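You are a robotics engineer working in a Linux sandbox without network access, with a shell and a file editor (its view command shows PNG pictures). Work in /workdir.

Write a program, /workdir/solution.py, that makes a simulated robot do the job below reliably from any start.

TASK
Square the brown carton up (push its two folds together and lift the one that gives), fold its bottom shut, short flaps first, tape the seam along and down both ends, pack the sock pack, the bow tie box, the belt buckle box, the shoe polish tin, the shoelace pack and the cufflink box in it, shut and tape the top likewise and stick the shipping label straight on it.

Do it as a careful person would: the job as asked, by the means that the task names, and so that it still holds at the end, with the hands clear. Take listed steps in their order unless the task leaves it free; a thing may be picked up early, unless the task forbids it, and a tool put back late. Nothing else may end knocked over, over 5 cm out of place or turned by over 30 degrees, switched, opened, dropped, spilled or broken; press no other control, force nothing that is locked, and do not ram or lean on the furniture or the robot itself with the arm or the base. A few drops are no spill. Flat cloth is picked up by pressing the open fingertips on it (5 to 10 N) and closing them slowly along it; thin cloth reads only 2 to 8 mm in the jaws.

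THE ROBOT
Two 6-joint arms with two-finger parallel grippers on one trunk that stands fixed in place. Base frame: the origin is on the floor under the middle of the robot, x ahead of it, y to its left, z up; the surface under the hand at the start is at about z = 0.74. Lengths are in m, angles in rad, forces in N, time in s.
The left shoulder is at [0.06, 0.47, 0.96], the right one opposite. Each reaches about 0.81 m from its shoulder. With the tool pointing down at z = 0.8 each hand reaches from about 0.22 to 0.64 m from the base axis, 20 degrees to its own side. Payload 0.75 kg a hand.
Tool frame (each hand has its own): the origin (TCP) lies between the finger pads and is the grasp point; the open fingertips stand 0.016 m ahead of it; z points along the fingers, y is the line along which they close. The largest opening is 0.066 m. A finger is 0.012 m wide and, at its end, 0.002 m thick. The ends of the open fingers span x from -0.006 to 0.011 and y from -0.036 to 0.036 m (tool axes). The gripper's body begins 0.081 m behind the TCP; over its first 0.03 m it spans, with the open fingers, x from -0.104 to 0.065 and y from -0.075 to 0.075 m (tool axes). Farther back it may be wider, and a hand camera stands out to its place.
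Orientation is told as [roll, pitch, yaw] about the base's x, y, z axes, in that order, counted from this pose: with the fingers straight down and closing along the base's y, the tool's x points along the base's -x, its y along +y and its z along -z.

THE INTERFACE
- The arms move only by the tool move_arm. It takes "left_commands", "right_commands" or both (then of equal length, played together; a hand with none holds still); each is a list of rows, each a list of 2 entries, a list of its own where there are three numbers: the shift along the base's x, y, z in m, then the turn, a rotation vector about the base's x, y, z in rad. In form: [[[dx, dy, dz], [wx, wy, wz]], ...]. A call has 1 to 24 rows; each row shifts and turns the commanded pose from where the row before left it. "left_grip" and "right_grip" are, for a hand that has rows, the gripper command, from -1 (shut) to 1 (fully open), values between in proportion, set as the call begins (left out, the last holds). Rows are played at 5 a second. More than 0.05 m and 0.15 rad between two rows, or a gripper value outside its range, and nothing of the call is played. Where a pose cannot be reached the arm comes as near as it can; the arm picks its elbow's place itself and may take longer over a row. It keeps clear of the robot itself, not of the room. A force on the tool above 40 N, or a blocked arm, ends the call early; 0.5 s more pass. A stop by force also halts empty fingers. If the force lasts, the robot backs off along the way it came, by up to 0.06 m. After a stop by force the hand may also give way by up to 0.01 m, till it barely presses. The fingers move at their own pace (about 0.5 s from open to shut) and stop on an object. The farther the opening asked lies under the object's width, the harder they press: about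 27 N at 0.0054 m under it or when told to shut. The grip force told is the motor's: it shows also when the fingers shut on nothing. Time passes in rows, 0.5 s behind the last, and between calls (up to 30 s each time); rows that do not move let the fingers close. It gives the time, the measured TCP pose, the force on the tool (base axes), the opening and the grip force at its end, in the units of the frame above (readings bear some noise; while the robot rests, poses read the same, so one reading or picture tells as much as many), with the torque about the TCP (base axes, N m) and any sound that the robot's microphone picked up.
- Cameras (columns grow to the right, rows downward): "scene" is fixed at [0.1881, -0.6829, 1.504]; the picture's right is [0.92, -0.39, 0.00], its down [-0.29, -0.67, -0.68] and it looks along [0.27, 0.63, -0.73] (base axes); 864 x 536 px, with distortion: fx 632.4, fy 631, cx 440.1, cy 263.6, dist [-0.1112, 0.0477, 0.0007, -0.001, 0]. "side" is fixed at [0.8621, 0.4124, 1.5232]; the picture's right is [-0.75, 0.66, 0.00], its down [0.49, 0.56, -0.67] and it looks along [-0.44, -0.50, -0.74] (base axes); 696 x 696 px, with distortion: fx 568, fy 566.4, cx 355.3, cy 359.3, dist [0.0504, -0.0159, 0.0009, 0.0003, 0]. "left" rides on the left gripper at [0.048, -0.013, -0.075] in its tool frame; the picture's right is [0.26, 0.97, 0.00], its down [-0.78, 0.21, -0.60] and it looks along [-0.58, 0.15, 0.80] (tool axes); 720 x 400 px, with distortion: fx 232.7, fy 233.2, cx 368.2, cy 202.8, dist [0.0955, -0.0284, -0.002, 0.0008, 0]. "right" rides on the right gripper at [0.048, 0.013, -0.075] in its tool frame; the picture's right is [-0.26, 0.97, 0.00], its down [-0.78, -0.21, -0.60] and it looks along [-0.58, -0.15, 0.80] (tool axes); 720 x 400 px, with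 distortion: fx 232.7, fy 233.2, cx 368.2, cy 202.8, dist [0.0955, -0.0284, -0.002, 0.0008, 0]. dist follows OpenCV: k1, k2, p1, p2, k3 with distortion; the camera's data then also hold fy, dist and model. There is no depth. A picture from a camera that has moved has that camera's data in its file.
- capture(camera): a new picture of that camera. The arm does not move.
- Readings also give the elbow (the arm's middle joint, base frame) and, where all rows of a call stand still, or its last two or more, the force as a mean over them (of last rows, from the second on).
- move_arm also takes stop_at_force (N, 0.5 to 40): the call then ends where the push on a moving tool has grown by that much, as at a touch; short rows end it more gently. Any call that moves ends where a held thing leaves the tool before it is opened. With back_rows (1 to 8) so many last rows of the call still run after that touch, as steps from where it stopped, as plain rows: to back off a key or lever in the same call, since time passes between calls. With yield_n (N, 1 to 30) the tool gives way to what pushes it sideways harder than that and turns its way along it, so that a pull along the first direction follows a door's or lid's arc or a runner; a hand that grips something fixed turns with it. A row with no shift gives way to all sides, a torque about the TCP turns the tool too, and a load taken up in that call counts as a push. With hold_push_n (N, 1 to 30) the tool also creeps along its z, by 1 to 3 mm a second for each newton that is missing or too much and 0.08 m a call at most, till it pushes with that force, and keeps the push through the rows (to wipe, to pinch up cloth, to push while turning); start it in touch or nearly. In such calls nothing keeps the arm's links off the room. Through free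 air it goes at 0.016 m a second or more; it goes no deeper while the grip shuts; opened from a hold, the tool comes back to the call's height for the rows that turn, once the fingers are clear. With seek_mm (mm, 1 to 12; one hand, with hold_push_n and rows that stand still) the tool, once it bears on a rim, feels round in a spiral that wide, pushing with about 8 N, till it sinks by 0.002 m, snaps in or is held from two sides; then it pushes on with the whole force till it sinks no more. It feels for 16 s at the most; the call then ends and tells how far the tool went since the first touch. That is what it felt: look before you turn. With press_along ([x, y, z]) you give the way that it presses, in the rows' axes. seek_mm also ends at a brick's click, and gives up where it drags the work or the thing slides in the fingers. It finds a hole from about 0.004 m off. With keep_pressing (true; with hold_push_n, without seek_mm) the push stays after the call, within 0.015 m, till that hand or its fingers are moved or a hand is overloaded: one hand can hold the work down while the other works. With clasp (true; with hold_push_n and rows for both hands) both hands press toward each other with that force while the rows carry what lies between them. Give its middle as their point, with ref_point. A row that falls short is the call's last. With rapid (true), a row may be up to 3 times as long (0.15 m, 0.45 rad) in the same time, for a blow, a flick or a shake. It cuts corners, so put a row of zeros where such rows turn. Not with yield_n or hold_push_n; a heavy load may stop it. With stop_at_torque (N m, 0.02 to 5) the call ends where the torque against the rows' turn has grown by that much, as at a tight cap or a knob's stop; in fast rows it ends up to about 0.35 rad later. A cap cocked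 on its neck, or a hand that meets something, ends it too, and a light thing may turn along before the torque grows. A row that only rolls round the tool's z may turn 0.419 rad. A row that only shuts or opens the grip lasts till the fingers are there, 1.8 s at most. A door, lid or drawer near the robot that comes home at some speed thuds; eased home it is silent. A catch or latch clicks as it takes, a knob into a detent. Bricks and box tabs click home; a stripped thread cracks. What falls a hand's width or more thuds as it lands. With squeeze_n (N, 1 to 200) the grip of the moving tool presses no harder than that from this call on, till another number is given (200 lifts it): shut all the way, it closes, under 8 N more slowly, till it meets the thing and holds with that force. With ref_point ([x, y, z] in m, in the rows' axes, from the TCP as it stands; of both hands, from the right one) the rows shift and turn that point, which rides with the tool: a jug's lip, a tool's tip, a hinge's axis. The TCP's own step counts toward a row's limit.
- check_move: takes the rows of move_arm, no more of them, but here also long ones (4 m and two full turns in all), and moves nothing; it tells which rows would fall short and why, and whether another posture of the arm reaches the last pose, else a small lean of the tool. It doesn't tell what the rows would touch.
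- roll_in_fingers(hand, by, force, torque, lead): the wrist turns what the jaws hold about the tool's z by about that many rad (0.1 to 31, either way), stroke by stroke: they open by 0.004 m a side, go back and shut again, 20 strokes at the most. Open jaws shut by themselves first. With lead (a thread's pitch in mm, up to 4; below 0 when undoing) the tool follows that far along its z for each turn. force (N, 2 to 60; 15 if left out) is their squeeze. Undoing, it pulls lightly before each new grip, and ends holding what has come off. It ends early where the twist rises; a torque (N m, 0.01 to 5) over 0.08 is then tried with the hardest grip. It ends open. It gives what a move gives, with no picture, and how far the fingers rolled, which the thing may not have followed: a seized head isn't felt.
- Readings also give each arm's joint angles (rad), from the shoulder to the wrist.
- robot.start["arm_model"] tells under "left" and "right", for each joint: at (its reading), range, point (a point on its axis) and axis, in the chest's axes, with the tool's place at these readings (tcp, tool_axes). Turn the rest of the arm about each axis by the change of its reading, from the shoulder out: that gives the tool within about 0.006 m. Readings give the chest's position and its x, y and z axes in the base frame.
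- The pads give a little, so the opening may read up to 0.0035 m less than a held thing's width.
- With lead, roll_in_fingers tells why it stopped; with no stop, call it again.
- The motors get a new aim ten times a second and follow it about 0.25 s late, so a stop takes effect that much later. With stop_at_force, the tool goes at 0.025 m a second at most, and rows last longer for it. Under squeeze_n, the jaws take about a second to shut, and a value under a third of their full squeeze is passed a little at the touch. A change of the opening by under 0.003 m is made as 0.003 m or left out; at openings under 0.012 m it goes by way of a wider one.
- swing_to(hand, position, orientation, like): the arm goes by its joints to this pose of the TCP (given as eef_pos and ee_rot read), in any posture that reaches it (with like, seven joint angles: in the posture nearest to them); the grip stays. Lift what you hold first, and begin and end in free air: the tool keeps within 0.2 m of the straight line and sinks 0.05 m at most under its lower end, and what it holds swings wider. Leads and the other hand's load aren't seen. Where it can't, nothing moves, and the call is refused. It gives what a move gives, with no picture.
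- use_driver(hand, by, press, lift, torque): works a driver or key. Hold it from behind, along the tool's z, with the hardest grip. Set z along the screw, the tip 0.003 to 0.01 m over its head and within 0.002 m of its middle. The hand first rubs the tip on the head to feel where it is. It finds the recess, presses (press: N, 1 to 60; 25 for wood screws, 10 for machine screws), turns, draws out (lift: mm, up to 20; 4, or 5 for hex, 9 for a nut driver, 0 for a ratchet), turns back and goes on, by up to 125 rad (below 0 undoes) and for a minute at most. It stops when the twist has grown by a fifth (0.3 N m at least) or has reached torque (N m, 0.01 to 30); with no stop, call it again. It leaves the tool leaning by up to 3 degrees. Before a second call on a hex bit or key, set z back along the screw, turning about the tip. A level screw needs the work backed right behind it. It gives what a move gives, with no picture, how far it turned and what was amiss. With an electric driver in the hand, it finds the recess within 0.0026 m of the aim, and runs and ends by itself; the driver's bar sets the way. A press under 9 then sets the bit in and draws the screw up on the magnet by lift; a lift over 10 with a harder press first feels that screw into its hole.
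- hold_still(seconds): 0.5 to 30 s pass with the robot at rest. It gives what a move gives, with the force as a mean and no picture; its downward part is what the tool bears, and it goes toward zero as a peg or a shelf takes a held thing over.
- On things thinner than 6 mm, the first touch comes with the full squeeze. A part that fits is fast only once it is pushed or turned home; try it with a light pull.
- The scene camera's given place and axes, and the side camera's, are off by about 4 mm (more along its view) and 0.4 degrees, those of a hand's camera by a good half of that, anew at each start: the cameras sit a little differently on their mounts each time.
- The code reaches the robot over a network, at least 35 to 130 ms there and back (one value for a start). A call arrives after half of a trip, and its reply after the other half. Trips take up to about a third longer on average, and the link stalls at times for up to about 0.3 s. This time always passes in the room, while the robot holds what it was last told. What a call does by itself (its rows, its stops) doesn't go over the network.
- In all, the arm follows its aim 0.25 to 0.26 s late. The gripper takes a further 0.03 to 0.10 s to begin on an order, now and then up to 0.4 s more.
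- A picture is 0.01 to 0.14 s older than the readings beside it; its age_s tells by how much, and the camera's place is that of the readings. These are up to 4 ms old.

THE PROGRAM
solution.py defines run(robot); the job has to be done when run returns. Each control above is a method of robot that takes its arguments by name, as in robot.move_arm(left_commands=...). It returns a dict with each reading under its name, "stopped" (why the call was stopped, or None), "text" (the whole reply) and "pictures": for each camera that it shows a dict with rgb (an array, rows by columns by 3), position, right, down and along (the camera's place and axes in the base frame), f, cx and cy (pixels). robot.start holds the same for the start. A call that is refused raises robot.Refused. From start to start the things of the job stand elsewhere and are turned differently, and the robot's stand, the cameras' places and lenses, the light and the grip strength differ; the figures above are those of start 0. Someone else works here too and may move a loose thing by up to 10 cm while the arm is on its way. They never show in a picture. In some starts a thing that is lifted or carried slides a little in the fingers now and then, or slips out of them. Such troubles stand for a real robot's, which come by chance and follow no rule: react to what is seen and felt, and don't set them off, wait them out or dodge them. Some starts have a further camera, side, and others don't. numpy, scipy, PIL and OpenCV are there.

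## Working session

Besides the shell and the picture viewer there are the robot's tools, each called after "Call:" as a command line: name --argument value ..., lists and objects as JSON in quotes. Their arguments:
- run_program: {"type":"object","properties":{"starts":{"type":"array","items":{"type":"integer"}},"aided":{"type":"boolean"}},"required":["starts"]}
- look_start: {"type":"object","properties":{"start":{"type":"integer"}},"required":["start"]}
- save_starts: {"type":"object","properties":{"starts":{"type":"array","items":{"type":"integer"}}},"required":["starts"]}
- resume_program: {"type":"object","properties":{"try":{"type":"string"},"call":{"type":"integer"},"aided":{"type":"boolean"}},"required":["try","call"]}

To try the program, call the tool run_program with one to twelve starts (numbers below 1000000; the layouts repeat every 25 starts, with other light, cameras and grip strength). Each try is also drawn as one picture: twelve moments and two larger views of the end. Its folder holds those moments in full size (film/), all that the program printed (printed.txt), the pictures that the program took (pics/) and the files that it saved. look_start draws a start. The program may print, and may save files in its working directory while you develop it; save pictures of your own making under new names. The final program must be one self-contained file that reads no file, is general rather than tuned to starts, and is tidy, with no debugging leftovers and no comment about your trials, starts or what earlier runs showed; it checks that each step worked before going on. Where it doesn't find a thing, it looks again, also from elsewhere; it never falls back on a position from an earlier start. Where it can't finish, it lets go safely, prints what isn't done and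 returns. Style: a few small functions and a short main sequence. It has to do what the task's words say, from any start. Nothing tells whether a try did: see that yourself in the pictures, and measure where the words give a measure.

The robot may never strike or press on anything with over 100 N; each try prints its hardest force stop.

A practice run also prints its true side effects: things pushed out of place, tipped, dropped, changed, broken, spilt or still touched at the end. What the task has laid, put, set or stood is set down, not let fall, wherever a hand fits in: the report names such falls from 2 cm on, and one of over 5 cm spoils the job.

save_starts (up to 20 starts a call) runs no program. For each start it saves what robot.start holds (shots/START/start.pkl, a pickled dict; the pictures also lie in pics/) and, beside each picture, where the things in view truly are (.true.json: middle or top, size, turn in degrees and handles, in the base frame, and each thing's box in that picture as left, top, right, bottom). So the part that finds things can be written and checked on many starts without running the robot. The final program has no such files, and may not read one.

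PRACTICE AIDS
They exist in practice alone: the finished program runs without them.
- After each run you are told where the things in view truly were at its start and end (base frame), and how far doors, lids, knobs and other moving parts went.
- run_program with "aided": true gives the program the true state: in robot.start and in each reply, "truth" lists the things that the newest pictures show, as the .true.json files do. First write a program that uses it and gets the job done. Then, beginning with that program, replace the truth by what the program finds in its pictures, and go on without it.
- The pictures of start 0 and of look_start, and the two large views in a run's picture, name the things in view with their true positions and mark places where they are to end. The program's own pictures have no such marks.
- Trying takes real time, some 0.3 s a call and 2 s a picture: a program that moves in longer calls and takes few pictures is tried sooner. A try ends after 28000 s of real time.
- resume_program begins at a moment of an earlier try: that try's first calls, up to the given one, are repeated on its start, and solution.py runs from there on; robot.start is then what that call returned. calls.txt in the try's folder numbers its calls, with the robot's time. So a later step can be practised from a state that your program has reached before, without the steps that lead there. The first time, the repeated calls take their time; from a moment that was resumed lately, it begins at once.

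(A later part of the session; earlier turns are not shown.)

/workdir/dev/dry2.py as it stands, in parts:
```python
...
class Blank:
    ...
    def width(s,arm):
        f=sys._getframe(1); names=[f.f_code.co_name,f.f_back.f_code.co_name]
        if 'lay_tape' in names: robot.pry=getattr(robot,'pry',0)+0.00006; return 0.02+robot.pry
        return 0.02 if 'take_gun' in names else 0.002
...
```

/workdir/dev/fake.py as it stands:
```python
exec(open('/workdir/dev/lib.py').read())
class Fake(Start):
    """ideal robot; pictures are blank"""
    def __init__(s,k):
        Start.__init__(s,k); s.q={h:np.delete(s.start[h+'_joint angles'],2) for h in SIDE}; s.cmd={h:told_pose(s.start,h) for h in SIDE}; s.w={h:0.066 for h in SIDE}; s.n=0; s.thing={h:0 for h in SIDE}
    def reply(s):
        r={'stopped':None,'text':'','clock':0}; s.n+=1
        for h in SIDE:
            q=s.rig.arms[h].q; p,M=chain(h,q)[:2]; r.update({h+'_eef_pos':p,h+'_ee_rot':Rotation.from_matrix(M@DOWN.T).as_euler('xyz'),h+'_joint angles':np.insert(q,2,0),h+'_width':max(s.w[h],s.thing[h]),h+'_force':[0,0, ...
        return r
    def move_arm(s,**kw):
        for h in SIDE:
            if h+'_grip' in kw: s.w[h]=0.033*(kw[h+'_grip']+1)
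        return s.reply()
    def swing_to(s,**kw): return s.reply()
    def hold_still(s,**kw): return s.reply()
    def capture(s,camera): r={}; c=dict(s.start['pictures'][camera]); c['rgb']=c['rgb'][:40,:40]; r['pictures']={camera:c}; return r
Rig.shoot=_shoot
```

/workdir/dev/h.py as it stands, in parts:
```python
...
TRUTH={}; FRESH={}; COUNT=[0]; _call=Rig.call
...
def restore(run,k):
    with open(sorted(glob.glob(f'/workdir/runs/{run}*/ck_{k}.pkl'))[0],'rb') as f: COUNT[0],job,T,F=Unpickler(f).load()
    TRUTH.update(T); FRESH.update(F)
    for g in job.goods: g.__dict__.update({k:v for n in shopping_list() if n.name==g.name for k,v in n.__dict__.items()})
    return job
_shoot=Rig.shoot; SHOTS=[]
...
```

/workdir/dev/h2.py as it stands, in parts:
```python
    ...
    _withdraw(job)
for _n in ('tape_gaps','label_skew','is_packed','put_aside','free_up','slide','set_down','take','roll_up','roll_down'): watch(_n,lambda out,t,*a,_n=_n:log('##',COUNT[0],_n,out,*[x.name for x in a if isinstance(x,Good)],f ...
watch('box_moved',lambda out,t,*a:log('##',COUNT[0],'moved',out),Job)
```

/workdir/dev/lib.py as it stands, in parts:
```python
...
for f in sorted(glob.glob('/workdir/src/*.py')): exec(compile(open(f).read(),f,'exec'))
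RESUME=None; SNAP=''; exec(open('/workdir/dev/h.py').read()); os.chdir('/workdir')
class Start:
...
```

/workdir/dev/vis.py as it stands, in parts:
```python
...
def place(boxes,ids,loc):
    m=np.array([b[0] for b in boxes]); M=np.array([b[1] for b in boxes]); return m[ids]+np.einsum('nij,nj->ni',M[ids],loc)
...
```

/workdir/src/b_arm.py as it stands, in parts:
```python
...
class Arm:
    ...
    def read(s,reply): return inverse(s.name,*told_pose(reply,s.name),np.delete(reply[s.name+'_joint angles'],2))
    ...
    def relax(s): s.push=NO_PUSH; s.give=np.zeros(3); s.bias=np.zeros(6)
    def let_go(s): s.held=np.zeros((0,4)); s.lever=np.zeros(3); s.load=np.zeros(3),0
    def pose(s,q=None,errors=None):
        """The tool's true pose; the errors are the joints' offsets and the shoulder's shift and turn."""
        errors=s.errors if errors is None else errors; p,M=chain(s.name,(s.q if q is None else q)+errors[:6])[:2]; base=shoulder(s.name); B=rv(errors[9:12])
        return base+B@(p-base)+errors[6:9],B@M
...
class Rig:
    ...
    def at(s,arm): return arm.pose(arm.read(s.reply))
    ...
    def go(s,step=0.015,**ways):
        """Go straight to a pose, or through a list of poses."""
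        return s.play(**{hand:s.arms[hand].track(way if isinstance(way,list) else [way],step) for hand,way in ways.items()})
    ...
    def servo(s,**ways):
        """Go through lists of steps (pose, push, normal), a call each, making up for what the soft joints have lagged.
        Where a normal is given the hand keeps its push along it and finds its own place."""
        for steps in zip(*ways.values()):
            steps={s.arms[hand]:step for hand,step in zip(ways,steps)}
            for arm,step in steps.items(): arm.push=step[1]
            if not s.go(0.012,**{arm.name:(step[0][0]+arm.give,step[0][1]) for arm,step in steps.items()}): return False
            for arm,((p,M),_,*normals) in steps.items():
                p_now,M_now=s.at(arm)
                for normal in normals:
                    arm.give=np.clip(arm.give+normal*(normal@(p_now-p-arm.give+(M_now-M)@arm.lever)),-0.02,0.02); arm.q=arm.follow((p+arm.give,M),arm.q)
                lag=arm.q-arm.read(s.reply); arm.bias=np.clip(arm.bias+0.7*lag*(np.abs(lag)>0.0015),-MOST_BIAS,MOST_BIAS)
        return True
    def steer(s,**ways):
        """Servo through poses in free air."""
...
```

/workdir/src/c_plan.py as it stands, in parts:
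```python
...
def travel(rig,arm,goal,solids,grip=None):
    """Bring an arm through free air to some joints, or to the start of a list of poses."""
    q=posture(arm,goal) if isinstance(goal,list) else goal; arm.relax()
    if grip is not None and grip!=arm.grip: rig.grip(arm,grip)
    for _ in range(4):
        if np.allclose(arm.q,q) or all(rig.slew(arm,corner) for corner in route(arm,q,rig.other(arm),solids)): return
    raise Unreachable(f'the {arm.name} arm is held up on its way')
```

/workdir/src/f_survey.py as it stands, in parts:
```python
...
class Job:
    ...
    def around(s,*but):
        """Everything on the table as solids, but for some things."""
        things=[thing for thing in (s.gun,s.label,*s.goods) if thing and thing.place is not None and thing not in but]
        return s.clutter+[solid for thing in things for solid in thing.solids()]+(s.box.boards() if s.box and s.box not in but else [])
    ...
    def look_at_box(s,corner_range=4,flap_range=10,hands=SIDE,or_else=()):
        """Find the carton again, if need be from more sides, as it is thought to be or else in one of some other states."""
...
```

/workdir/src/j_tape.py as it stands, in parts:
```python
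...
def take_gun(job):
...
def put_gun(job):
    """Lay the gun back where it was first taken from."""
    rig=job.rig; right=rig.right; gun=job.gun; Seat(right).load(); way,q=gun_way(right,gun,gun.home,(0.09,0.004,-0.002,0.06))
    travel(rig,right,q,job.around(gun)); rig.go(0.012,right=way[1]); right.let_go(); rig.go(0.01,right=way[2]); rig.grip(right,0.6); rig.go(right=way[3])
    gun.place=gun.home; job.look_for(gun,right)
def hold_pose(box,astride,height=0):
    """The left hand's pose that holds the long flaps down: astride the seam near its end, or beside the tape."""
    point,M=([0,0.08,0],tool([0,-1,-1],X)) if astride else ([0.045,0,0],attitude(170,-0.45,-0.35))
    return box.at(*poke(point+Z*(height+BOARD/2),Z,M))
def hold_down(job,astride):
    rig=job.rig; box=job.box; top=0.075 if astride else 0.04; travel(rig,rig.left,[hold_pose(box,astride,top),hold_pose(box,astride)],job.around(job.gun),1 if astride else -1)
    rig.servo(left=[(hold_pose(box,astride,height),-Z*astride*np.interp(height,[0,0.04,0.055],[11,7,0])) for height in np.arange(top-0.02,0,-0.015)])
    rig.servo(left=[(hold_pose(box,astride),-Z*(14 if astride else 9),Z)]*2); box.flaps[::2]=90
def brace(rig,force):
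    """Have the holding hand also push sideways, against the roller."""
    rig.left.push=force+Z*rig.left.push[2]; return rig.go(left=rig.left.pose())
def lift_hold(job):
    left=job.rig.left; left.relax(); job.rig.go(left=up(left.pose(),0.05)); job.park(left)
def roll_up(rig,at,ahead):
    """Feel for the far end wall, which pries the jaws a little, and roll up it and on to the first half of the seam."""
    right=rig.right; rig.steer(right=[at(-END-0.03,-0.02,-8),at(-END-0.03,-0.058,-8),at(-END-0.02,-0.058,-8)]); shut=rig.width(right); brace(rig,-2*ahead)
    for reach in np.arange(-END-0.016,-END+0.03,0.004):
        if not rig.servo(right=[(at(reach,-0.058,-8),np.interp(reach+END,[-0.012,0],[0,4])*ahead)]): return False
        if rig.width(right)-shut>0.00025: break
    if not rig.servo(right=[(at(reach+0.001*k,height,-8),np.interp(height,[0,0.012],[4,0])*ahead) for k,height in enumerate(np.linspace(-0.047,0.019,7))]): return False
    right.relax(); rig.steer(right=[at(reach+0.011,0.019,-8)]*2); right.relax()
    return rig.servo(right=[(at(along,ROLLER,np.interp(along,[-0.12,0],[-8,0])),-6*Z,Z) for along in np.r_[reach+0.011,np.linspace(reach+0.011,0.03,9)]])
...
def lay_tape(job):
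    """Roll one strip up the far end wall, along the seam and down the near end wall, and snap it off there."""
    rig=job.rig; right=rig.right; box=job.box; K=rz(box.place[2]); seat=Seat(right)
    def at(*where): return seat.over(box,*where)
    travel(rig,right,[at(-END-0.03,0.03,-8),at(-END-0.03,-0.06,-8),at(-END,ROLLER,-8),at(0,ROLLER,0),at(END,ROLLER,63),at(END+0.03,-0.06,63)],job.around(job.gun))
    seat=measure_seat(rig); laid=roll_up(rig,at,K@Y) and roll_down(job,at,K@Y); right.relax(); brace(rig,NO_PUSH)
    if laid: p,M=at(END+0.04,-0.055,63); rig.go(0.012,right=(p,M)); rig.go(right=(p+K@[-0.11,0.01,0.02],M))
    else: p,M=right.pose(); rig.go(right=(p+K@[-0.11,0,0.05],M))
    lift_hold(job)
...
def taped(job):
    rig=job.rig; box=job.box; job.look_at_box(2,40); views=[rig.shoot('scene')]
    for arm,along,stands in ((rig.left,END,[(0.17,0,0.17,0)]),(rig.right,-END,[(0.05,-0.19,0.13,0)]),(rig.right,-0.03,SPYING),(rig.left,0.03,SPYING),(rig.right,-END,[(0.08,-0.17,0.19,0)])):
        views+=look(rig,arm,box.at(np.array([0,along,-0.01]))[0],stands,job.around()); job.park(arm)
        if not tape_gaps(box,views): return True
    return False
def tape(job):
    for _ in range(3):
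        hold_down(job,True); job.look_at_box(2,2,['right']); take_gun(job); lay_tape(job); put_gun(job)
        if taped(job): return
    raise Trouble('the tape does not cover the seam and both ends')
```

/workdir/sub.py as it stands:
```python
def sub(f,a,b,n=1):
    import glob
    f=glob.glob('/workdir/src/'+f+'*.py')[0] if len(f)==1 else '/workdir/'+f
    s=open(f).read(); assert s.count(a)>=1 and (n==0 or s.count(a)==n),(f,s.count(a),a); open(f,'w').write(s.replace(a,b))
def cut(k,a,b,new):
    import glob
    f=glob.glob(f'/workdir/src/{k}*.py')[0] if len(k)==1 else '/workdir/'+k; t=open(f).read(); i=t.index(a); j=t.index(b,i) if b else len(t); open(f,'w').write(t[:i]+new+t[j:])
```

View /workdir/v/m.png

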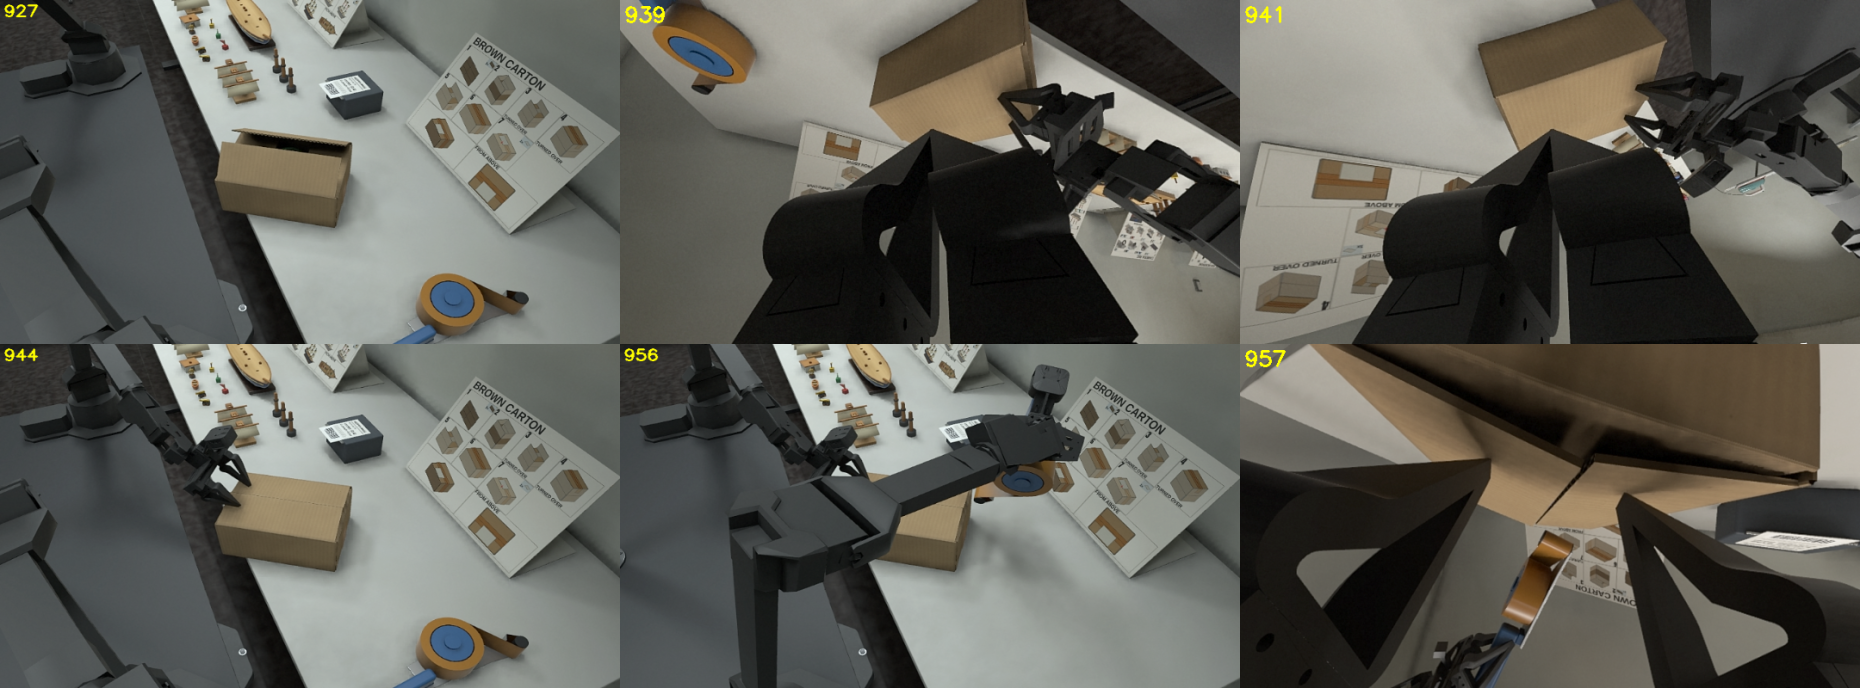

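```bash
cd /workdir; cat > /tmp/e.py <<'EOF'
exec(open('/workdir/sub.py').read())
sub('b',"s.load=np.zeros(3),0","s.load=np.zeros(3),0; s.widest=1")
sub('b',"""        Where a normal is given the hand keeps its push along it and finds its own place.\"\"\"""","""        Where a normal is given the hand keeps its push along it and finds its own place.
        Tells whether all went through, with no stop and no jaws pried open.\"\"\"""")
sub('b',"""-MOST_BIAS,MOST_BIAS)
""","""-MOST_BIAS,MOST_BIAS)
                if s.width(arm)>arm.widest: return False
""")
cut('j',"def hold_down(","def brace(","""def hold_down(job,astride):
    \"\"\"Press the long flaps down with the left hand; tells whether they have come flat.\"\"\"
    rig=job.rig; left=rig.left; box=job.box; top=0.075 if astride else 0.04; flat=hold_pose(box,astride)
    travel(rig,left,[hold_pose(box,astride,top),flat],job.around(job.gun),1 if astride else -1)
    rig.servo(left=[(hold_pose(box,astride,height),-Z*astride*np.interp(height,[0,0.04,0.055],[13,7,0])) for height in np.arange(top-0.02,0,-0.015)])
    for force in (17,20,23) if astride else (9,):
        rig.servo(left=[(flat,-Z*force,Z)]*2)
        if left.give[2]<0.002: break
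    box.flaps[::2]=90; return left.give[2]<0.006
""")
sub('j',"shut=rig.width(right); brace(rig,-2*ahead)","shut=rig.width(right); right.widest=shut+0.0028; brace(rig,-2*ahead)")
sub('j',"right.relax(); brace(rig,NO_PUSH)","right.relax(); right.widest=1; brace(rig,NO_PUSH)")
sub('j',"else: p,M=right.pose(); rig.go(right=(p+K@[-0.11,0,0.05],M))","else: p,M=rig.at(right); rig.go(right=[(p,M),(p+Z*0.04,M),(p+K@[-0.11,0,0.05],M)])")
sub('j',"""        hold_down(job,True); job.look_at_box(2,2,['right']); take_gun(job); lay_tape(job); put_gun(job)
        if taped(job): return""","""        if hold_down(job,True): job.look_at_box(2,2,['right']); take_gun(job); lay_tape(job); put_gun(job)
        else: lift_hold(job)
        if taped(job): return""")
sub('j',"job.look_at_box(2,40); views","job.look_at_box(2,50); views")
EOF
python3 /tmp/e.py; sed -i "s/'roll_up','roll_down')/'roll_up','roll_down','hold_down')/" dev/h2.py; python3 dev/dry2.py 0 2>&1 | tail -3; ./mk 99 076 11
```

```text
0 ok {'slidel': 1, 'aside': 4} 777 10s
```

```bash
cd /workdir; grep -E '^ ?(926|927|928)\b' runs/076_start0/calls.txt | cut -c1-150
```

```text
926 1793.5 s move_arm
927 1793.7 s capture
928 1797.6 s move_arm
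```

Call:
resume_program --try "076_start0" --call 927 --aided true

```text
start 0: the program ran to its end; ended at 1820 s after 13 calls; force stops 0; side effects: none; picture: runs/077_start0/film.png
truly, at the start (base frame, m): brown carton middle [0.48, -0.085, 0.742], turned -90.0 degrees; sock pack middle [0.342, 0.129, 0.759], turned -67.0 degrees; brown carton inside top [0.433, -0.085, 0.828], turned -90.0 degrees; bow tie box middle [0.44, 0.12, 0.753], turned -92.0 degrees; belt buckle box middle [0.43, 0.212, 0.752], turned -29.0 degrees; shoe polish tin middle [0.523, 0.225, 0.751], turned -90.0 degrees; shoelace pack middle [0.51, 0.088, 0.75], turned 89.0 degrees; cufflink box middle [0.63, 0.07, 0.755], turned 119.0 degrees; shipping label middle [0.64, 0.175, 0.815], turned -90.0 degrees; brown carton front bottom flap middle [0.384, -0.085, 0.742], turned to 0.0 degrees (shut 90.0, open 0.0); brown carton left bottom flap middle [0.388, -0.05, 0.749], turned to 0.0 degrees (shut 90.0, open 0.0); small sail middle [0.405, 0.332, 0.779], turned -90.0 degrees; brown carton back bottom flap middle [0.384, -0.255, 0.752], turned to 0.0 degrees (shut 90.0, open 0.0); brown carton left wall middle [0.48, -0.05, 0.749], turned to 2.0 degrees (shut 90.0, open 0.0); brown carton right bottom flap middle [0.388, -0.29, 0.745], turned to -0.0 degrees (shut 90.0, open 0.0); small sail middle [0.405, 0.387, 0.779], turned -90.0 degrees
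truly, at the end (base frame, m): brown carton middle [0.489, 0.054, 0.795], turned -58.0 degrees; sock pack middle [0.445, 0.034, 0.765], turned 122.0 degrees; brown carton inside top [0.416, 0.007, 0.748], turned -58.0 degrees; bow tie box middle [0.377, -0.01, 0.771], turned -55.0 degrees; belt buckle box middle [0.451, 0.029, 0.795], turned -49.0 degrees; shoe polish tin middle [0.445, 0.032, 0.819], turned -177.0 degrees; shoelace pack middle [0.381, -0.004, 0.805], turned 123.0 degrees; cufflink box middle [0.668, 0.415, 0.762], turned 9.0 degrees; shipping label middle [0.64, 0.175, 0.815], turned -90.0 degrees; lifeboat middle [0.355, 0.715, 0.748], turned -100.0 degrees; ship cabin middle [0.37, 0.865, 0.759], turned -82.0 degrees; model cannon middle [0.356, 0.582, 0.751], turned -115.0 degrees; large sail middle [0.405, 0.982, 0.784], turned -90.0 degrees
truly, parts that move: brown carton front bottom flap turns from 90 (shut) to 0 (open) degrees: 0 at the start, 0 to 90.4 on the way, 90 at the end; brown carton left bottom flap turns from 90 (shut) to 0 (open) degrees: 0 at the start, 0 to 91.9 on the way, 89.7 at the end; brown carton back bottom flap turns from 90 (shut) to 0 (open) degrees: 0 at the start, 0 to 90.2 on the way, 90 at the end; brown carton left wall turns from 90 (shut) to 0 (open) degrees: 2 at the start, 2 to 90.2 on the way, 90.2 at the end; brown carton right bottom flap turns from 90 (shut) to 0 (open) degrees: -0 at the start, -0 to 93 on the way, 89.7 at the end; brown carton left top flap turns from 90 (shut) to 0 (open) degrees: 0.8 at the start, 0.8 to 109.2 on the way, 64.6 at the end; brown carton front top flap turns from 90 (shut) to 0 (open) degrees: -18.9 at the start, -20.8 to 6.3 on the way, -1.5 at the end; brown carton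 back top flap turns from 90 (shut) to 0 (open) degrees: -15.5 at the start, -15.5 to 4.9 on the way, -2.4 at the end
FAILED 11 tape the top AttributeError("'Arm' object has no attribute 'widest'")
```

```bash
cd /workdir; python3 - <<'EOF'
exec(open('/workdir/sub.py').read())
sub('dev/h.py',"    TRUTH.update(T); FRESH.update(F)\n","    TRUTH.update(T); FRESH.update(F)\n    for a in job.rig.arms.values(): a.__dict__.setdefault('widest',1)\n")
EOF
./mk; python3 dev/dry2.py 1 2>&1 | tail -3
```

```text
1 ok {'aside': 2, 'drag': 2, 'slidel': 1} 777 8s
```

Call:
run_program --starts '[0,1]' --aided true

```text
start 0: the program ran to its end; ended at 1820 s after 924 calls; force stops 0; side effects: tape gun on the floor; picture: runs/078_start0/film.png
truly, at the start (base frame, m): brown carton middle [0.48, -0.085, 0.742], turned -90.0 degrees; sock pack middle [0.342, 0.129, 0.759], turned -67.0 degrees; brown carton inside top [0.433, -0.085, 0.828], turned -90.0 degrees; bow tie box middle [0.44, 0.12, 0.753], turned -92.0 degrees; belt buckle box middle [0.43, 0.212, 0.752], turned -29.0 degrees; shoe polish tin middle [0.523, 0.225, 0.751], turned -90.0 degrees; shoelace pack middle [0.51, 0.088, 0.75], turned 89.0 degrees; cufflink box middle [0.63, 0.07, 0.755], turned 119.0 degrees; shipping label middle [0.64, 0.175, 0.815], turned -90.0 degrees; brown carton front bottom flap middle [0.384, -0.085, 0.742], turned to 0.0 degrees (shut 90.0, open 0.0); brown carton left bottom flap middle [0.388, -0.05, 0.749], turned to 0.0 degrees (shut 90.0, open 0.0); small sail middle [0.405, 0.332, 0.779], turned -90.0 degrees; brown carton back bottom flap middle [0.384, -0.255, 0.752], turned to 0.0 degrees (shut 90.0, open 0.0); brown carton left wall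 middle [0.48, -0.05, 0.749], turned to 2.0 degrees (shut 90.0, open 0.0); brown carton right bottom flap middle [0.388, -0.29, 0.745], turned to -0.0 degrees (shut 90.0, open 0.0); small sail middle [0.405, 0.387, 0.779], turned -90.0 degrees
truly, at the end (base frame, m): brown carton middle [0.602, -0.206, 0.879], turned 14.0 degrees; sock pack middle [0.314, 0.152, 0.759], turned -1.0 degrees; brown carton inside top [0.582, -0.121, 0.926], turned 14.0 degrees; bow tie box middle [0.314, 0.246, 0.753], turned 39.0 degrees; belt buckle box middle [0.43, 0.212, 0.752], turned -29.0 degrees; shoe polish tin middle [0.523, 0.225, 0.751], turned -90.0 degrees; shoelace pack middle [0.519, 0.149, 0.75], turned 170.0 degrees; cufflink box middle [0.414, 0.123, 0.755], turned -28.0 degrees; shipping label middle [0.64, 0.175, 0.815], turned -90.0 degrees; lifeboat middle [0.355, 0.715, 0.748], turned -100.0 degrees; ship cabin middle [0.37, 0.865, 0.759], turned -82.0 degrees; model cannon middle [0.356, 0.582, 0.751], turned -115.0 degrees; large sail middle [0.405, 0.982, 0.784], turned -90.0 degrees
truly, parts that move: brown carton front bottom flap turns from 90 (shut) to 0 (open) degrees: 0 at the start, -38.5 to 90.7 on the way, 90.4 at the end; brown carton left bottom flap turns from 90 (shut) to 0 (open) degrees: 0 at the start, 0 to 160.7 on the way, 94.9 at the end; brown carton back bottom flap turns from 90 (shut) to 0 (open) degrees: 0 at the start, -41.1 to 90.6 on the way, 90.4 at the end; brown carton left wall turns from 90 (shut) to 0 (open) degrees: 2 at the start, 2 to 135 on the way, 91.3 at the end; brown carton right bottom flap turns from 90 (shut) to 0 (open) degrees: -0 at the start, -0 to 163.3 on the way, 96.4 at the end; brown carton back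 wall turns from 90 (shut) to 0 (open) degrees: 178 at the start, 45 to 178 on the way, 88.7 at the end; brown carton right wall turns from 90 (shut) to 0 (open) degrees: 2 at the start, 2 to 135 on the way, 91.3 at the end; brown carton back top flap turns from 90 (shut) to 0 (open) degrees: 0 at the start, -0.5 to 1.5 on the way, 1.2 at the end
FAILED 5 tape the bottom Unreachable('the right arm is held up on its way')

start 1: the program ran to its end; ended at 2937 s after 1423 calls; force stops 2, the hardest at 40 N; side effects: kit hull was pushed out of place; picture: runs/078_start1/film.png
truly, at the start (base frame, m): brown carton middle [0.468, -0.1, 0.742], turned -65.0 degrees; sock pack middle [0.352, 0.13, 0.759], turned -177.0 degrees; brown carton inside top [0.425, -0.12, 0.828], turned -65.0 degrees; bow tie box middle [0.463, 0.122, 0.753], turned -141.0 degrees; belt buckle box middle [0.427, 0.224, 0.752], turned 52.0 degrees; shoe polish tin middle [0.511, 0.233, 0.751], turned -92.0 degrees; shoelace pack middle [0.561, 0.13, 0.75], turned -71.0 degrees; cufflink box middle [0.312, 0.27, 0.755], turned -97.0 degrees; shipping label middle [0.649, 0.141, 0.815], turned -82.0 degrees; small sail middle [0.405, 0.331, 0.779], turned -90.0 degrees; small sail middle [0.405, 0.386, 0.779], turned -90.0 degrees; brown carton left bottom flap middle [0.369, -0.108, 0.749], turned to 0.0 degrees (shut 90.0, open 0.0); topmast middle [0.54, 0.305, 0.783], turned -70.0 degrees; brown carton front bottom flap middle [0.381, -0.141, 0.742], turned to 0.0 degrees (shut 90.0, open 0.0); sail stand middle [0.405, 0.385, 0.77], turned -90.0 degrees; small sail middle [0.405, 0.441, 0.779], turned -90.0 degrees
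truly, at the end (base frame, m): brown carton middle [0.434, -0.004, 0.795], turned -36.0 degrees; sock pack middle [0.629, 0.546, 0.759], turned -179.0 degrees; brown carton inside top [0.383, -0.075, 0.748], turned -36.0 degrees; bow tie box middle [0.364, -0.103, 0.76], turned 145.0 degrees; belt buckle box middle [0.318, 0.436, 0.752], turned 34.0 degrees; shoe polish tin middle [0.511, 0.233, 0.751], turned -92.0 degrees; shoelace pack middle [0.561, 0.13, 0.75], turned -71.0 degrees; cufflink box middle [0.312, 0.27, 0.755], turned -97.0 degrees; shipping label middle [0.649, 0.141, 0.815], turned -82.0 degrees; large sail middle [0.405, 0.981, 0.784], turned -90.0 degrees
truly, parts that move: brown carton left bottom flap turns from 90 (shut) to 0 (open) degrees: 0 at the start, 0 to 154.7 on the way, 89.9 at the end; brown carton front bottom flap turns from 90 (shut) to 0 (open) degrees: 0 at the start, -37.7 to 90.6 on the way, 90.2 at the end; brown carton left wall turns from 90 (shut) to 0 (open) degrees: 2 at the start, 2 to 92.6 on the way, 89.6 at the end; brown carton back bottom flap turns from 90 (shut) to 0 (open) degrees: 0 at the start, -41.6 to 90.6 on the way, 90 at the end; brown carton left top flap turns from 90 (shut) to 0 (open) degrees: 0 at the start, 0 to 1 on the way, 0.6 at the end; brown carton back wall turns from 90 (shut) to 0 (open) degrees: 178 at the start, 45 to 178 on the way, 90.4 at the end; brown carton right bottom flap turns from 90 (shut) to 0 (open) degrees: -0 at the start, -0.2 to 162.4 on the way, 89.9 at the end; brown carton right wall turns from 90 (shut) to 0 (open) degrees: 2 at the start, 2 to 135 on the way, 89.6 at the end
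FAILED 9 pack the goods Trouble('there is no room to grasp the sock pack')
```

```bash
cd /workdir; ./ls2 078_start0; ./ls2 078_start1
```

```text
runs/078_start0
## STEP 0 find the things at call 0 0s
## 39 cal True .96 7s n=15 [ .477 -.166 .001] ERR [-3 4 0] .1 
## STEP 1 square the carton at call 71 75s
 !! 161 ["left hand out of reach, approached as far as the arm can: row 4 (row 4: the arm would meet the robot's body; short by .008 m and .017 rad)"]
162 !! refused swing_to it found no way there; nothing moved
 !! 163 ["left hand out of reach, approached as far as the arm can: row 1 (row 1: the arm would meet the robot's body; short by .007 m and .017 rad)"]
164 !! refused swing_to it found no way there; nothing moved
 !! 165 ["left hand out of reach, approached as far as the arm can: row 1 (row 1: the arm would meet the robot's body; short by .006 m and .017 rad)"]
166 !! refused swing_to it found no way there; nothing moved
 !! 167 ["left hand out of reach, approached as far as the arm can: row 1 (row 1: the arm would meet the robot's body; short by .007 m and .017 rad)"]
## TROUBLE 167 Unreachable('the left arm is held up on its way') do>square>make_room>clear><genexpr>>g>put_aside>g>set_down>travel
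## 193 box 206322 L .98 2s [ .477 -.168] -.3 c2 [ 0 0 0 -1] ERR [-3 3 0] -.3 | wall 2 bot 0 0 0 -0 top 0 0 0 -0
## 230 box 155345 L .91 1s [ .476 -.167] .0 c2 [ 0 0 0 -1] ERR [-4 4 0] .0 | wall 2 bot 0 0 0 -0 top 0 0 . -0
## 230 moved False
## 267 box 203068 L .91 2s [ .474 -.097] .3 c93 [ 1 -1 -1 1] ERR [-2 4 0] .3 | wall 93 bot 0 -0 0 0 top 0 0 0 0
## 267 box 203062 L .91 2s [ .474 -.097] .3 c93 [ 1 -1 -1 1] ERR [-2 4 0] .3 | wall 93 bot 0 -0 0 0 top 0 0 0 0
## 267 box 0 L .35 2s [ .477 -.142] -.3 c46 [0 0 0 0] ERR [ 1 23 0] -.3 | wall 93 bot 0 -0 0 0 top 0 0 0 0
## STEP 2 stand it bottom up at call 267 250s
## 293 box 176267 U .75 2s [ .385 -.142] 4.8 c88 [-1 2 3 0] ERR [0 4 0] -.2 | wall 88 bot 0 -0 -0 0 top 0 . 0 0
## 293 box 0 L .21 2s [ .474 -.097] .3 c93 [ 1 -1 -1 1] ERR [176 58 36] -4.7 | wall 88 bot 0 -0 -0 0 top 0 . 0 0
## STEP 3 spread the bottom flaps at call 293 277s
## 328 box 188190 U .76 2s [ .388 -.075] 54.7 c86 [-15 1 -14 5] ERR [-1 4 0] .7 | wall 86 bot -16 -0 -18 0 top 1 0 . .
## STEP 4 fold the bottom shut at call 328 305s
## 373 box 175505 U .68 2s [ .391 -.072] 57.4 c87 [-15 93 -18 92] ERR [-2 3 0] .4 | wall 88 bot -16 104 -18 104 top 0 0 . 0
## 408 box 143715 U .73 2s [ .386 -.075] 57.6 c88 [52 93 49 92] ERR [-3 3 0] .6 | wall 89 bot 52 95 52 97 top 2 0 . .
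## STEP 5 tape the bottom at call 408 359s
## 421 hold_down True 0s
## 429 box 86640 U .68 1s [ .385 -.073] 59.5 c88 [88 93 90 92] ERR [0 5 0] 2.5 | wall 89 bot 91 98 91 97 top 2 0 -0 .
## 434 tape gun True .39 .3s [ .52 -.477 .114] ERR [-8 4] 2
 !! 438 ['stopped in row 5 (right hand): the held thing left the tool; the commanded pose is now the measured one']
## 452 seat [ .253 -0. -.001] .36
## 485 roll_up False 0s
 !! 487 ['heard: snap']
## 513 box 130788 U .78 2s [ .319 -.032] 6.7 c92 [53 93 53 90] ERR [-3 2 0] .7 | wall 92 bot 54 95 54 96 top 0 . . 0
## 519 tape_gaps 17 0s
## 524 tape_gaps 14 0s
## 530 tape_gaps 14 0s
 !! 533 ['left hand out of reach, approached as far as the arm can: row 9 (row 9: joint 5 at its end (1 is at the shoulder); short by .009 m and .07 rad)']
## 538 tape_gaps 14 0s
## 543 tape_gaps 14 0s
## 555 hold_down True 0s
## 562 box 89732 U .81 1s [ .318 -.031] 62.5 c91 [87 93 87 90] ERR [0 3 0] 2.5 | wall 92 bot 90 95 90 96 top . 0 1 0
## 574 seat [ .259 -.002 -.001] .48
## 597 roll_up False 0s
 !! 599 ['heard: snap']
## 624 box 146053 U .79 2s [ .326 -.026] 62.6 c91 [84 93 84 90] ERR [-4 2 0] 1.6 | wall 91 bot 90 95 90 96 top -1 0 . 0
## 630 tape_gaps 17 0s
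## 635 tape_gaps 16 0s
## 641 tape_gaps 15 0s
## 647 tape_gaps 15 0s
## 652 tape_gaps 13 0s
## 664 hold_down True 0s
## 671 box 90290 U .80 1s [ .326 -.028] 63.3 c91 [87 93 87 90] ERR [-2 3 0] 1.3 | wall 91 bot 90 95 90 96 top . 0 2 0
## 683 seat [ .229 -.002 -.001] .46
## 727 hold_down True 0s
## 736 roll_down False 1s
 !! 738 ['heard: snap']
## 764 box 147249 U .81 2s [ .316 -.025] 65.2 c91 [82 93 85 90] ERR [-3 1 0] 1.2 | wall 91 bot 90 95 90 97 top -0 0 . 0
## 770 tape_gaps 6 0s
## 775 tape_gaps 5 0s
## 781 tape_gaps 5 0s
## 787 tape_gaps 5 0s
## 792 tape_gaps 3 0s
## TROUBLE 792 Trouble('the tape does not cover the seam and both ends') do>tape
## 807 box 146992 U .82 2s [ .316 -.025] 65.2 c91 [84 93 84 90] ERR [-3 2 0] 1.2 | wall 91 bot 90 95 90 97 top -0 0 -0 0
## 820 hold_down True 0s
## 827 box 90441 U .84 1s [ .317 -.028] 66.1 c90 [86 93 87 90] ERR [-1 3 0] 2.1 | wall 91 bot 90 95 90 97 top -0 0 -0 .
## 840 seat [ .251 -.002 -.001] .44
## 884 hold_down True 0s
 !! 897 ["right hand out of reach, approached as far as the arm can: row 1 (row 1: the arm would meet the robot's body; short by .016 m and .017 rad)"]
901 !! refused swing_to it found no way there; nothing moved
 !! 902 ["right hand out of reach, approached as far as the arm can: row 1 (row 1: the arm would meet the robot's body; short by .025 m and .017 rad)"]
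903 !! refused swing_to it found no way there; nothing moved
 !! 904 ["right hand out of reach, approached as far as the arm can: row 1 (row 1: the arm would meet the robot's body; short by .025 m and .017 rad)"]
905 !! refused swing_to it found no way there; nothing moved
 !! 906 ["right hand out of reach, approached as far as the arm can: row 1 (row 1: the arm would meet the robot's body; short by .026 m and .017 rad)"]
907 !! refused swing_to it found no way there; nothing moved
 !! 908 ["right hand out of reach, approached as far as the arm can: row 1 (row 1: the arm would meet the robot's body; short by .024 m and .017 rad)"]
## FAILED 5 tape the bottom Unreachable('the right arm is held up on its way') 
## TROUBLE 911 Unreachable('the right arm is held up on its way') run>do>tape>put_gun>travel
912 !! refused swing_to it found no way there; nothing moved
 !! 913 ["right hand out of reach, approached as far as the arm can: row 1 (row 1: the arm would meet the robot's body; short by .025 m and .017 rad)"]
914 !! refused swing_to it found no way there; nothing moved
 !! 915 ["right hand out of reach, approached as far as the arm can: row 1 (row 1: the arm would meet the robot's body; short by .025 m and .017 rad)"]
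916 !! refused swing_to it found no way there; nothing moved
 !! 917 ["right hand out of reach, approached as far as the arm can: row 1 (row 1: the arm would meet the robot's body; short by .025 m and .017 rad)"]
918 !! refused swing_to it found no way there; nothing moved
 !! 919 ["right hand out of reach, approached as far as the arm can: row 1 (row 1: the arm would meet the robot's body; short by .026 m and .017 rad)"]
 !! 921 ["right hand out of reach, approached as far as the arm can: row 1 (row 1: the arm would meet the robot's body; short by .02 m and .035 rad)"]
 !! 923 ['heard: snap']
 !! 924 ['heard: thud, thud']
 File "solution.py", line 1076, in do
 File "solution.py", line 1010, in tape
 File "solution.py", line 946, in put_gun
 File "solution.py", line 273, in travel
runs/078_start1
## STEP 0 find the things at call 0 0s
## 39 cal True .96 6s n=15 [ .502 -.18 .435] ERR [-2 -3 0] -.1 
## STEP 1 square the carton at call 71 74s
## 109 box 109463 L .95 1s [ .502 -.178] 24.6 c2 [0 0 0 0] ERR [-1 -2 0] -.4 | wall 2 bot 0 0 0 -0 top 0 0 0 .
## 124 box 109126 L .94 1s [ .499 -.175] 24.7 c2 [0 0 0 0] ERR [-1 -3 0] -.3 | wall 2 bot 0 0 0 -0 top 0 0 0 .
## 144 box 102682 L .94 1s [ .493 -.167] 13.1 c2 [0 0 0 0] ERR [-1 -3 0] .1 | wall 2 bot 0 0 0 0 top 0 . 0 .
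## 160 box 113361 L .92 1s [ .481 -.173] 18.4 c2 [0 0 0 0] ERR [-1 -3 0] -.6 | wall 2 bot 0 0 0 0 top 0 0 0 .
## 169 box 156272 L .91 1s [ .481 -.173] 18.3 c2 [0 0 0 0] ERR [-1 -3 0] -.7 | wall 2 bot 0 0 0 0 top 0 0 0 .
## 169 moved False
 !! 177 ['stopped in row 1 (right hand): the arm was blocked; the commanded pose is now the measured one']
## 193 box 192174 L .97 2s [ .479 -.17 ] 18.0 c2 [ 2 0 0 -1] ERR [-1 -3 0] -.0 | wall 2 bot 0 0 0 0 top . 0 0 .
## 193 box 192160 L .97 2s [ .479 -.17 ] 18.0 c2 [ 2 0 0 -1] ERR [-1 -3 0] -.0 | wall 2 bot 0 0 0 0 top . 0 0 .
## 193 box 192160 L .97 2s [ .479 -.17 ] 18.0 c2 [ 2 0 0 -1] ERR [-1 -3 0] -.0 | wall 2 bot 0 0 0 0 top . 0 0 .
## 199 box 154402 L .88 1s [ .479 -.169] 18.1 c2 [ 2 0 0 -1] ERR [-2 -3 0] .1 | wall 2 bot 0 0 0 0 top 0 0 0 .
## 199 moved False
 !! 207 ['stopped in row 1 (right hand): the arm was blocked; the commanded pose is now the measured one']
## 223 box 191226 L .99 2s [ .478 -.166] 18.1 c2 [ 2 -1 0 -2] ERR [-1 -3 0] .1 | wall 2 bot 0 0 0 0 top 0 0 0 .
## 223 box 191237 L .98 2s [ .478 -.166] 18.1 c2 [ 2 -1 0 -1] ERR [-1 -3 0] .1 | wall 2 bot 0 0 0 0 top 0 0 0 .
## 223 box 191244 L .98 2s [ .478 -.166] 18.1 c2 [ 2 -1 0 -1] ERR [-1 -3 0] .1 | wall 2 bot 0 0 0 0 top 0 0 0 .
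## 255 box 152006 L .91 1s [ .477 -.166] 18.2 c2 [ 2 -1 0 -1] ERR [-1 -2 0] .2 | wall 2 bot 0 0 0 0 top 0 0 0 .
## 255 moved False
 !! 262 ['stopped in row 3 (right hand): the arm was blocked (hand on something outside); the commanded pose is now the measured one']
## 278 box 192096 L .98 2s [ .477 -.162] 17.8 c2 [ 2 0 0 -1] ERR [-1 -3 0] -.2 | wall 2 bot 0 0 0 0 top 0 0 0 .
## 278 box 192091 L .97 2s [ .477 -.162] 17.8 c2 [2 0 0 0] ERR [-1 -3 0] -.2 | wall 2 bot 0 0 0 0 top 0 0 0 .
## 278 box 192077 L .97 2s [ .477 -.162] 17.8 c2 [ 2 0 0 -1] ERR [-1 -3 0] -.2 | wall 2 bot 0 0 0 0 top 0 0 0 .
## 285 box 153972 L .91 1s [ .476 -.162] 18.0 c2 [ 2 0 0 -1] ERR [-2 -3 0] .0 | wall 2 bot 0 0 0 0 top 0 0 0 .
## 285 moved False
 !! 292 ['stopped in row 3 (right hand): the arm was blocked; the commanded pose is now the measured one']
## 308 box 192231 L .98 2s [ .475 -.159] 17.6 c2 [ 2 -1 0 -2] ERR [-1 -3 0] -.4 | wall 2 bot 0 0 0 0 top 0 0 0 .
## 308 box 192239 L .97 2s [ .476 -.159] 17.6 c2 [ 2 -1 0 -1] ERR [-1 -3 0] -.4 | wall 2 bot 0 0 0 0 top 0 0 0 .
## 308 box 192240 L .97 2s [ .476 -.159] 17.6 c2 [ 2 -1 0 -1] ERR [-1 -3 0] -.4 | wall 2 bot 0 0 0 0 top 0 0 0 .
## 336 box 153099 L .91 1s [ .475 -.158] 17.7 c2 [ 2 -1 0 -1] ERR [-2 -3 0] -.3 | wall 2 bot 0 0 0 0 top 0 0 0 .
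## 336 moved False
 !! 343 ['stopped in row 3 (right hand): the arm was blocked; the commanded pose is now the measured one']
## 359 box 192709 L .98 2s [ .474 -.155] 17.2 c2 [ 2 0 0 -1] ERR [-1 -3 0] .2 | wall 2 bot 0 0 0 0 top 0 0 0 .
## 359 box 192700 L .98 1s [ .474 -.155] 17.2 c2 [ 2 0 0 -1] ERR [-1 -3 0] .2 | wall 2 bot 0 0 0 0 top 0 0 0 .
## 359 box 192701 L .98 2s [ .474 -.155] 17.2 c2 [ 2 0 0 -1] ERR [-1 -3 0] .2 | wall 2 bot 0 0 0 0 top 0 0 0 .
## TROUBLE 359 Trouble('the carton would not open') do>square
## 376 box 191360 L .99 2s [ .474 -.155] 17.2 c2 [ 2 -1 0 -3] ERR [-1 -3 0] .2 | wall 2 bot 0 0 0 0 top 0 0 0 .
## 383 box 152673 L .93 1s [ .474 -.155] 17.3 c2 [ 2 -1 0 -3] ERR [-1 -3 0] .3 | wall 2 bot 0 0 0 0 top 0 0 0 .
## 383 moved False
## 419 box 154158 L .77 2s [ .446 -.076] 18.5 c179 [ 1 -1 -1 -1] ERR [-3 -5 7] 1.5 | wall 2 bot 0 0 0 0 top 0 0 0 .
## 419 box 155175 L .97 2s [ .446 -.074] 17.1 c2 [ 0 -1 1 0] ERR [-1 -3 0] .1 | wall 2 bot 0 0 0 0 top 0 0 0 .
## 419 box 155171 L .97 2s [ .446 -.074] 17.1 c2 [ 0 -1 1 0] ERR [-1 -3 0] .1 | wall 2 bot 0 0 0 0 top 0 0 0 .
## 456 box 117646 L .88 1s [ .43 -.091] 27.1 c2 [ 0 -1 1 0] ERR [-1 -3 0] .1 | wall 2 bot 0 0 0 0 top 0 0 0 .
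## 471 box 109732 L .89 1s [ .429 -.094] 17.9 c2 [ 0 -1 1 0] ERR [-2 -2 0] -.1 | wall 2 bot 0 0 0 0 top 0 0 0 0
## 487 box 116794 L .88 1s [ .421 -.1 ] 22.3 c2 [ 0 -1 1 0] ERR [-2 -3 0] .3 | wall 2 bot 0 0 0 0 top 0 0 0 0
## 494 box 155622 L .91 1s [ .421 -.101] 22.2 c2 [ 1 -1 1 0] ERR [-2 -3 0] .2 | wall 2 bot 0 0 0 0 top 0 0 0 0
## 494 moved False
 !! 508 ['stopped in row 3 (right hand): the arm was blocked (hand on something outside); the commanded pose is now the measured one']
## 524 box 187230 L .96 2s [ .426 -.093] 24.1 c2 [ 3 -2 1 0] ERR [-2 -3 0] .1 | wall 2 bot -0 0 0 -0 top -0 0 0 .
## 524 box 187162 L .96 2s [ .426 -.093] 24.1 c2 [ 3 -1 1 0] ERR [-1 -3 0] .1 | wall 2 bot -0 0 0 -0 top -0 0 0 .
## 524 box 187162 L .96 2s [ .426 -.093] 24.1 c2 [ 3 -1 1 0] ERR [-1 -3 0] .1 | wall 2 bot -0 0 0 -0 top -0 0 0 .
## 529 box 157880 L .92 1s [ .426 -.093] 24.2 c2 [ 3 -2 1 0] ERR [-2 -3 0] .2 | wall 2 bot -0 0 0 -0 top -0 0 0 .
## 529 moved False
## 564 box 0 L .32 2s [ .391 -.015] 24.1 c90 [0 0 0 0] ERR [ 29 -89 0] 6.1 | wall 22 bot 0 0 0 -0 top 0 1 0 -0
## 564 box 178419 L .83 2s [ .385 -.003] 18.2 c22 [-1 -1 1 0] ERR [-2 -2 0] .2 | wall 22 bot 0 0 0 -0 top 0 1 0 -0
## 564 box 178419 L .83 2s [ .385 -.003] 18.2 c22 [-1 -1 1 0] ERR [-2 -2 0] .2 | wall 22 bot 0 0 0 -0 top 0 1 0 -0
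## 604 box 111710 L .90 1s [ .385 -.058] 9.9 c3 [-1 -1 1 0] ERR [-1 -2 0] -.1 | wall 2 bot 0 0 0 0 top 0 . 0 0
## 620 box 112975 L .79 1s [ .371 -.071] 18.3 c3 [-1 -1 1 0] ERR [-2 -2 0] .3 | wall 2 bot 0 0 0 0 top 0 0 0 0
## 627 box 160194 L .71 1s [ .37 -.071] 18.3 c2 [-1 -1 1 0] ERR [-3 -3 0] .3 | wall 2 bot 0 0 0 0 top 0 0 0 0
## 627 moved False
## 663 box 193349 L .82 2s [.353 .029] 13.0 c93 [ 1 1 -1 0] ERR [-1 -3 0] .0 | wall 93 bot 0 1 -1 0 top 0 0 0 0
## 663 box 0 L .28 2s [ .371 -.071] 18.3 c2 [0 0 0 0] ERR [-12 -17 0] 5.3 | wall 93 bot 0 1 -1 0 top 0 0 0 0
## 663 box 0 L .27 2s [ .363 -.046] 18.3 c46 [0 0 0 0] ERR [-12 -17 0] 5.3 | wall 93 bot 0 1 -1 0 top 0 0 0 0
## STEP 2 stand it bottom up at call 663 593s
## 693 box 161822 U .91 2s [ .384 -.144] 5.0 c88 [-1 0 1 1] ERR [ 0 -1 0] .0 | wall 89 bot 0 1 0 0 top 0 . . 0
## 693 box 0 L .20 2s [.353 .029] 13.0 c93 [ 1 1 -1 0] ERR [ 54 182 36] 8.0 | wall 89 bot 0 1 0 0 top 0 . . 0
## STEP 3 spread the bottom flaps at call 693 621s
## 728 box 173672 U .76 2s [ .385 -.073] 55.2 c87 [-16 -1 -18 0] ERR [ 0 -1 0] .2 | wall 88 bot -16 1 -18 0 top -0 . . .
## STEP 4 fold the bottom shut at call 728 650s
## 773 box 163398 U .73 2s [ .382 -.076] 56.1 c88 [-14 94 -19 96] ERR [-2 -3 0] -.9 | wall 88 bot -16 92 -18 96 top 0 0 . 0
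## 808 box 134166 U .80 2s [ .378 -.078] 55.8 c90 [54 94 49 96] ERR [-1 -3 0] -.2 | wall 90 bot 52 91 50 96 top 2 . . .
## STEP 5 tape the bottom at call 808 708s
## 817 hold_down True 0s
## 825 box 64725 U .64 1s [ .38 -.076] 57.0 c89 [89 94 92 97] ERR [ 1 -1 0] 1.0 | wall 90 bot 90 92 90 96 top 2 0 1 .
## 840 seat [ .212 -.007 0. ] .61
## 883 hold_down True 0s
## 889 roll_down False 1s
 !! 891 ['heard: snap']
## 919 box 132914 U .70 2s [ .383 -.073] 57.6 c89 [89 93 92 97] ERR [ 0 -1 0] .6 | wall 90 bot 90 93 90 96 top 0 0 . 0
## 923 tape_gaps 3 0s
## 928 tape_gaps 3 0s
## 933 tape_gaps 3 0s
## 939 tape_gaps 3 0s
## 944 tape_gaps 3 0s
## 953 hold_down True 0s
## 961 box 67987 U .66 1s [ .383 -.075] 58.1 c89 [88 93 90 97] ERR [2 0 0] 1.1 | wall 90 bot 90 93 90 96 top 0 0 2 0
## 975 seat [ .284 -.001 .003] .56
## 1019 hold_down True 0s
 !! 1032 ['heard: snap']
## 1060 box 133232 U .72 2s [ .385 -.073] 58.0 c89 [87 93 90 97] ERR [ 0 -1 0] .0 | wall 90 bot 90 92 90 96 top 0 0 . 0
## 1064 tape_gaps 3 0s
## 1069 tape_gaps 3 0s
## 1074 tape_gaps 3 0s
## 1080 tape_gaps 3 0s
## 1085 tape_gaps 3 0s
## 1094 hold_down True 0s
## 1102 box 67544 U .66 1s [ .385 -.075] 58.6 c89 [88 93 90 97] ERR [ 2 -1 0] .6 | wall 90 bot 90 92 90 96 top 0 0 2 0
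## 1116 seat [.281 0. .002] .56
## 1160 hold_down True 0s
 !! 1173 ['heard: snap']
## 1201 box 132335 U .71 2s [ .387 -.073] 59.1 c89 [87 93 88 97] ERR [ 0 -2 0] .1 | wall 90 bot 90 91 90 96 top 0 0 . 0
## 1206 tape_gaps 3 0s
## 1211 tape_gaps 0 0s
## STEP 6 lay it down at call 1211 1073s
## 1251 box 157750 L .91 2s [ .434 -.078] 1.1 c91 [1 2 0 1] ERR [-1 -1 0] .1 | wall 90 bot 90 90 90 94 top 1 1 1 0
## 1251 box 0 U .39 2s [ .387 -.073] 59.1 c89 [87 93 88 97] ERR [ -2 77 -36] 49.1 | wall 90 bot 90 90 90 94 top 1 1 1 0
## STEP 7 stand it top up at call 1251 1106s
## 1279 box 140192 U .92 2s [ .384 -.147] 4.4 c90 [1 0 2 1] ERR [ 0 -3 1] -.6 | wall 90 bot 90 . 90 92 top -0 1 1 0
## 1279 box 135389 L .59 2s [ .43 -.146] 4.5 c89 [ 6 0 -9 3] ERR [-40 -7 -53] -.5 | wall 90 bot 90 . 90 92 top -0 1 1 0
## STEP 8 spread the top flaps at call 1279 1136s
## 1312 box 152399 U .85 2s [ .384 -.077] 54.6 c90 [-14 -1 -18 2] ERR [ 0 -2 1] .6 | wall 90 bot 90 . 90 . top -18 1 -15 0
## STEP 9 pack the goods at call 1312 1166s
 !! 1369 ['stopped in row 1 (left hand): the force on the tool passed its limit at 40 N (the readings are from after the stop); the commanded pose is now the measured one
 !! 1380 ['stopped in row 3 (left hand): the force on the tool passed its limit at 40 N (the readings are from after the stop); the commanded pose is now the measured one
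## TROUBLE 1401 Trouble('there is no room to grasp the sock pack') do>pack>stow>make_way
## 1418 box 154057 U .82 2s [ .383 -.077] 54.5 c90 [-14 -2 -18 2] ERR [ 0 -3 1] .5 | wall 90 bot 90 90 90 . top -18 1 -15 0
## FAILED 9 pack the goods Trouble('there is no room to grasp the sock pack') 
## TROUBLE 1421 Trouble('there is no room to grasp the sock pack') run>do>pack>stow>make_way
 File "solution.py", line 1076, in do
 File "solution.py", line 739, in pack
 File "solution.py", line 733, in stow
 File "solution.py", line 705, in make_way
```

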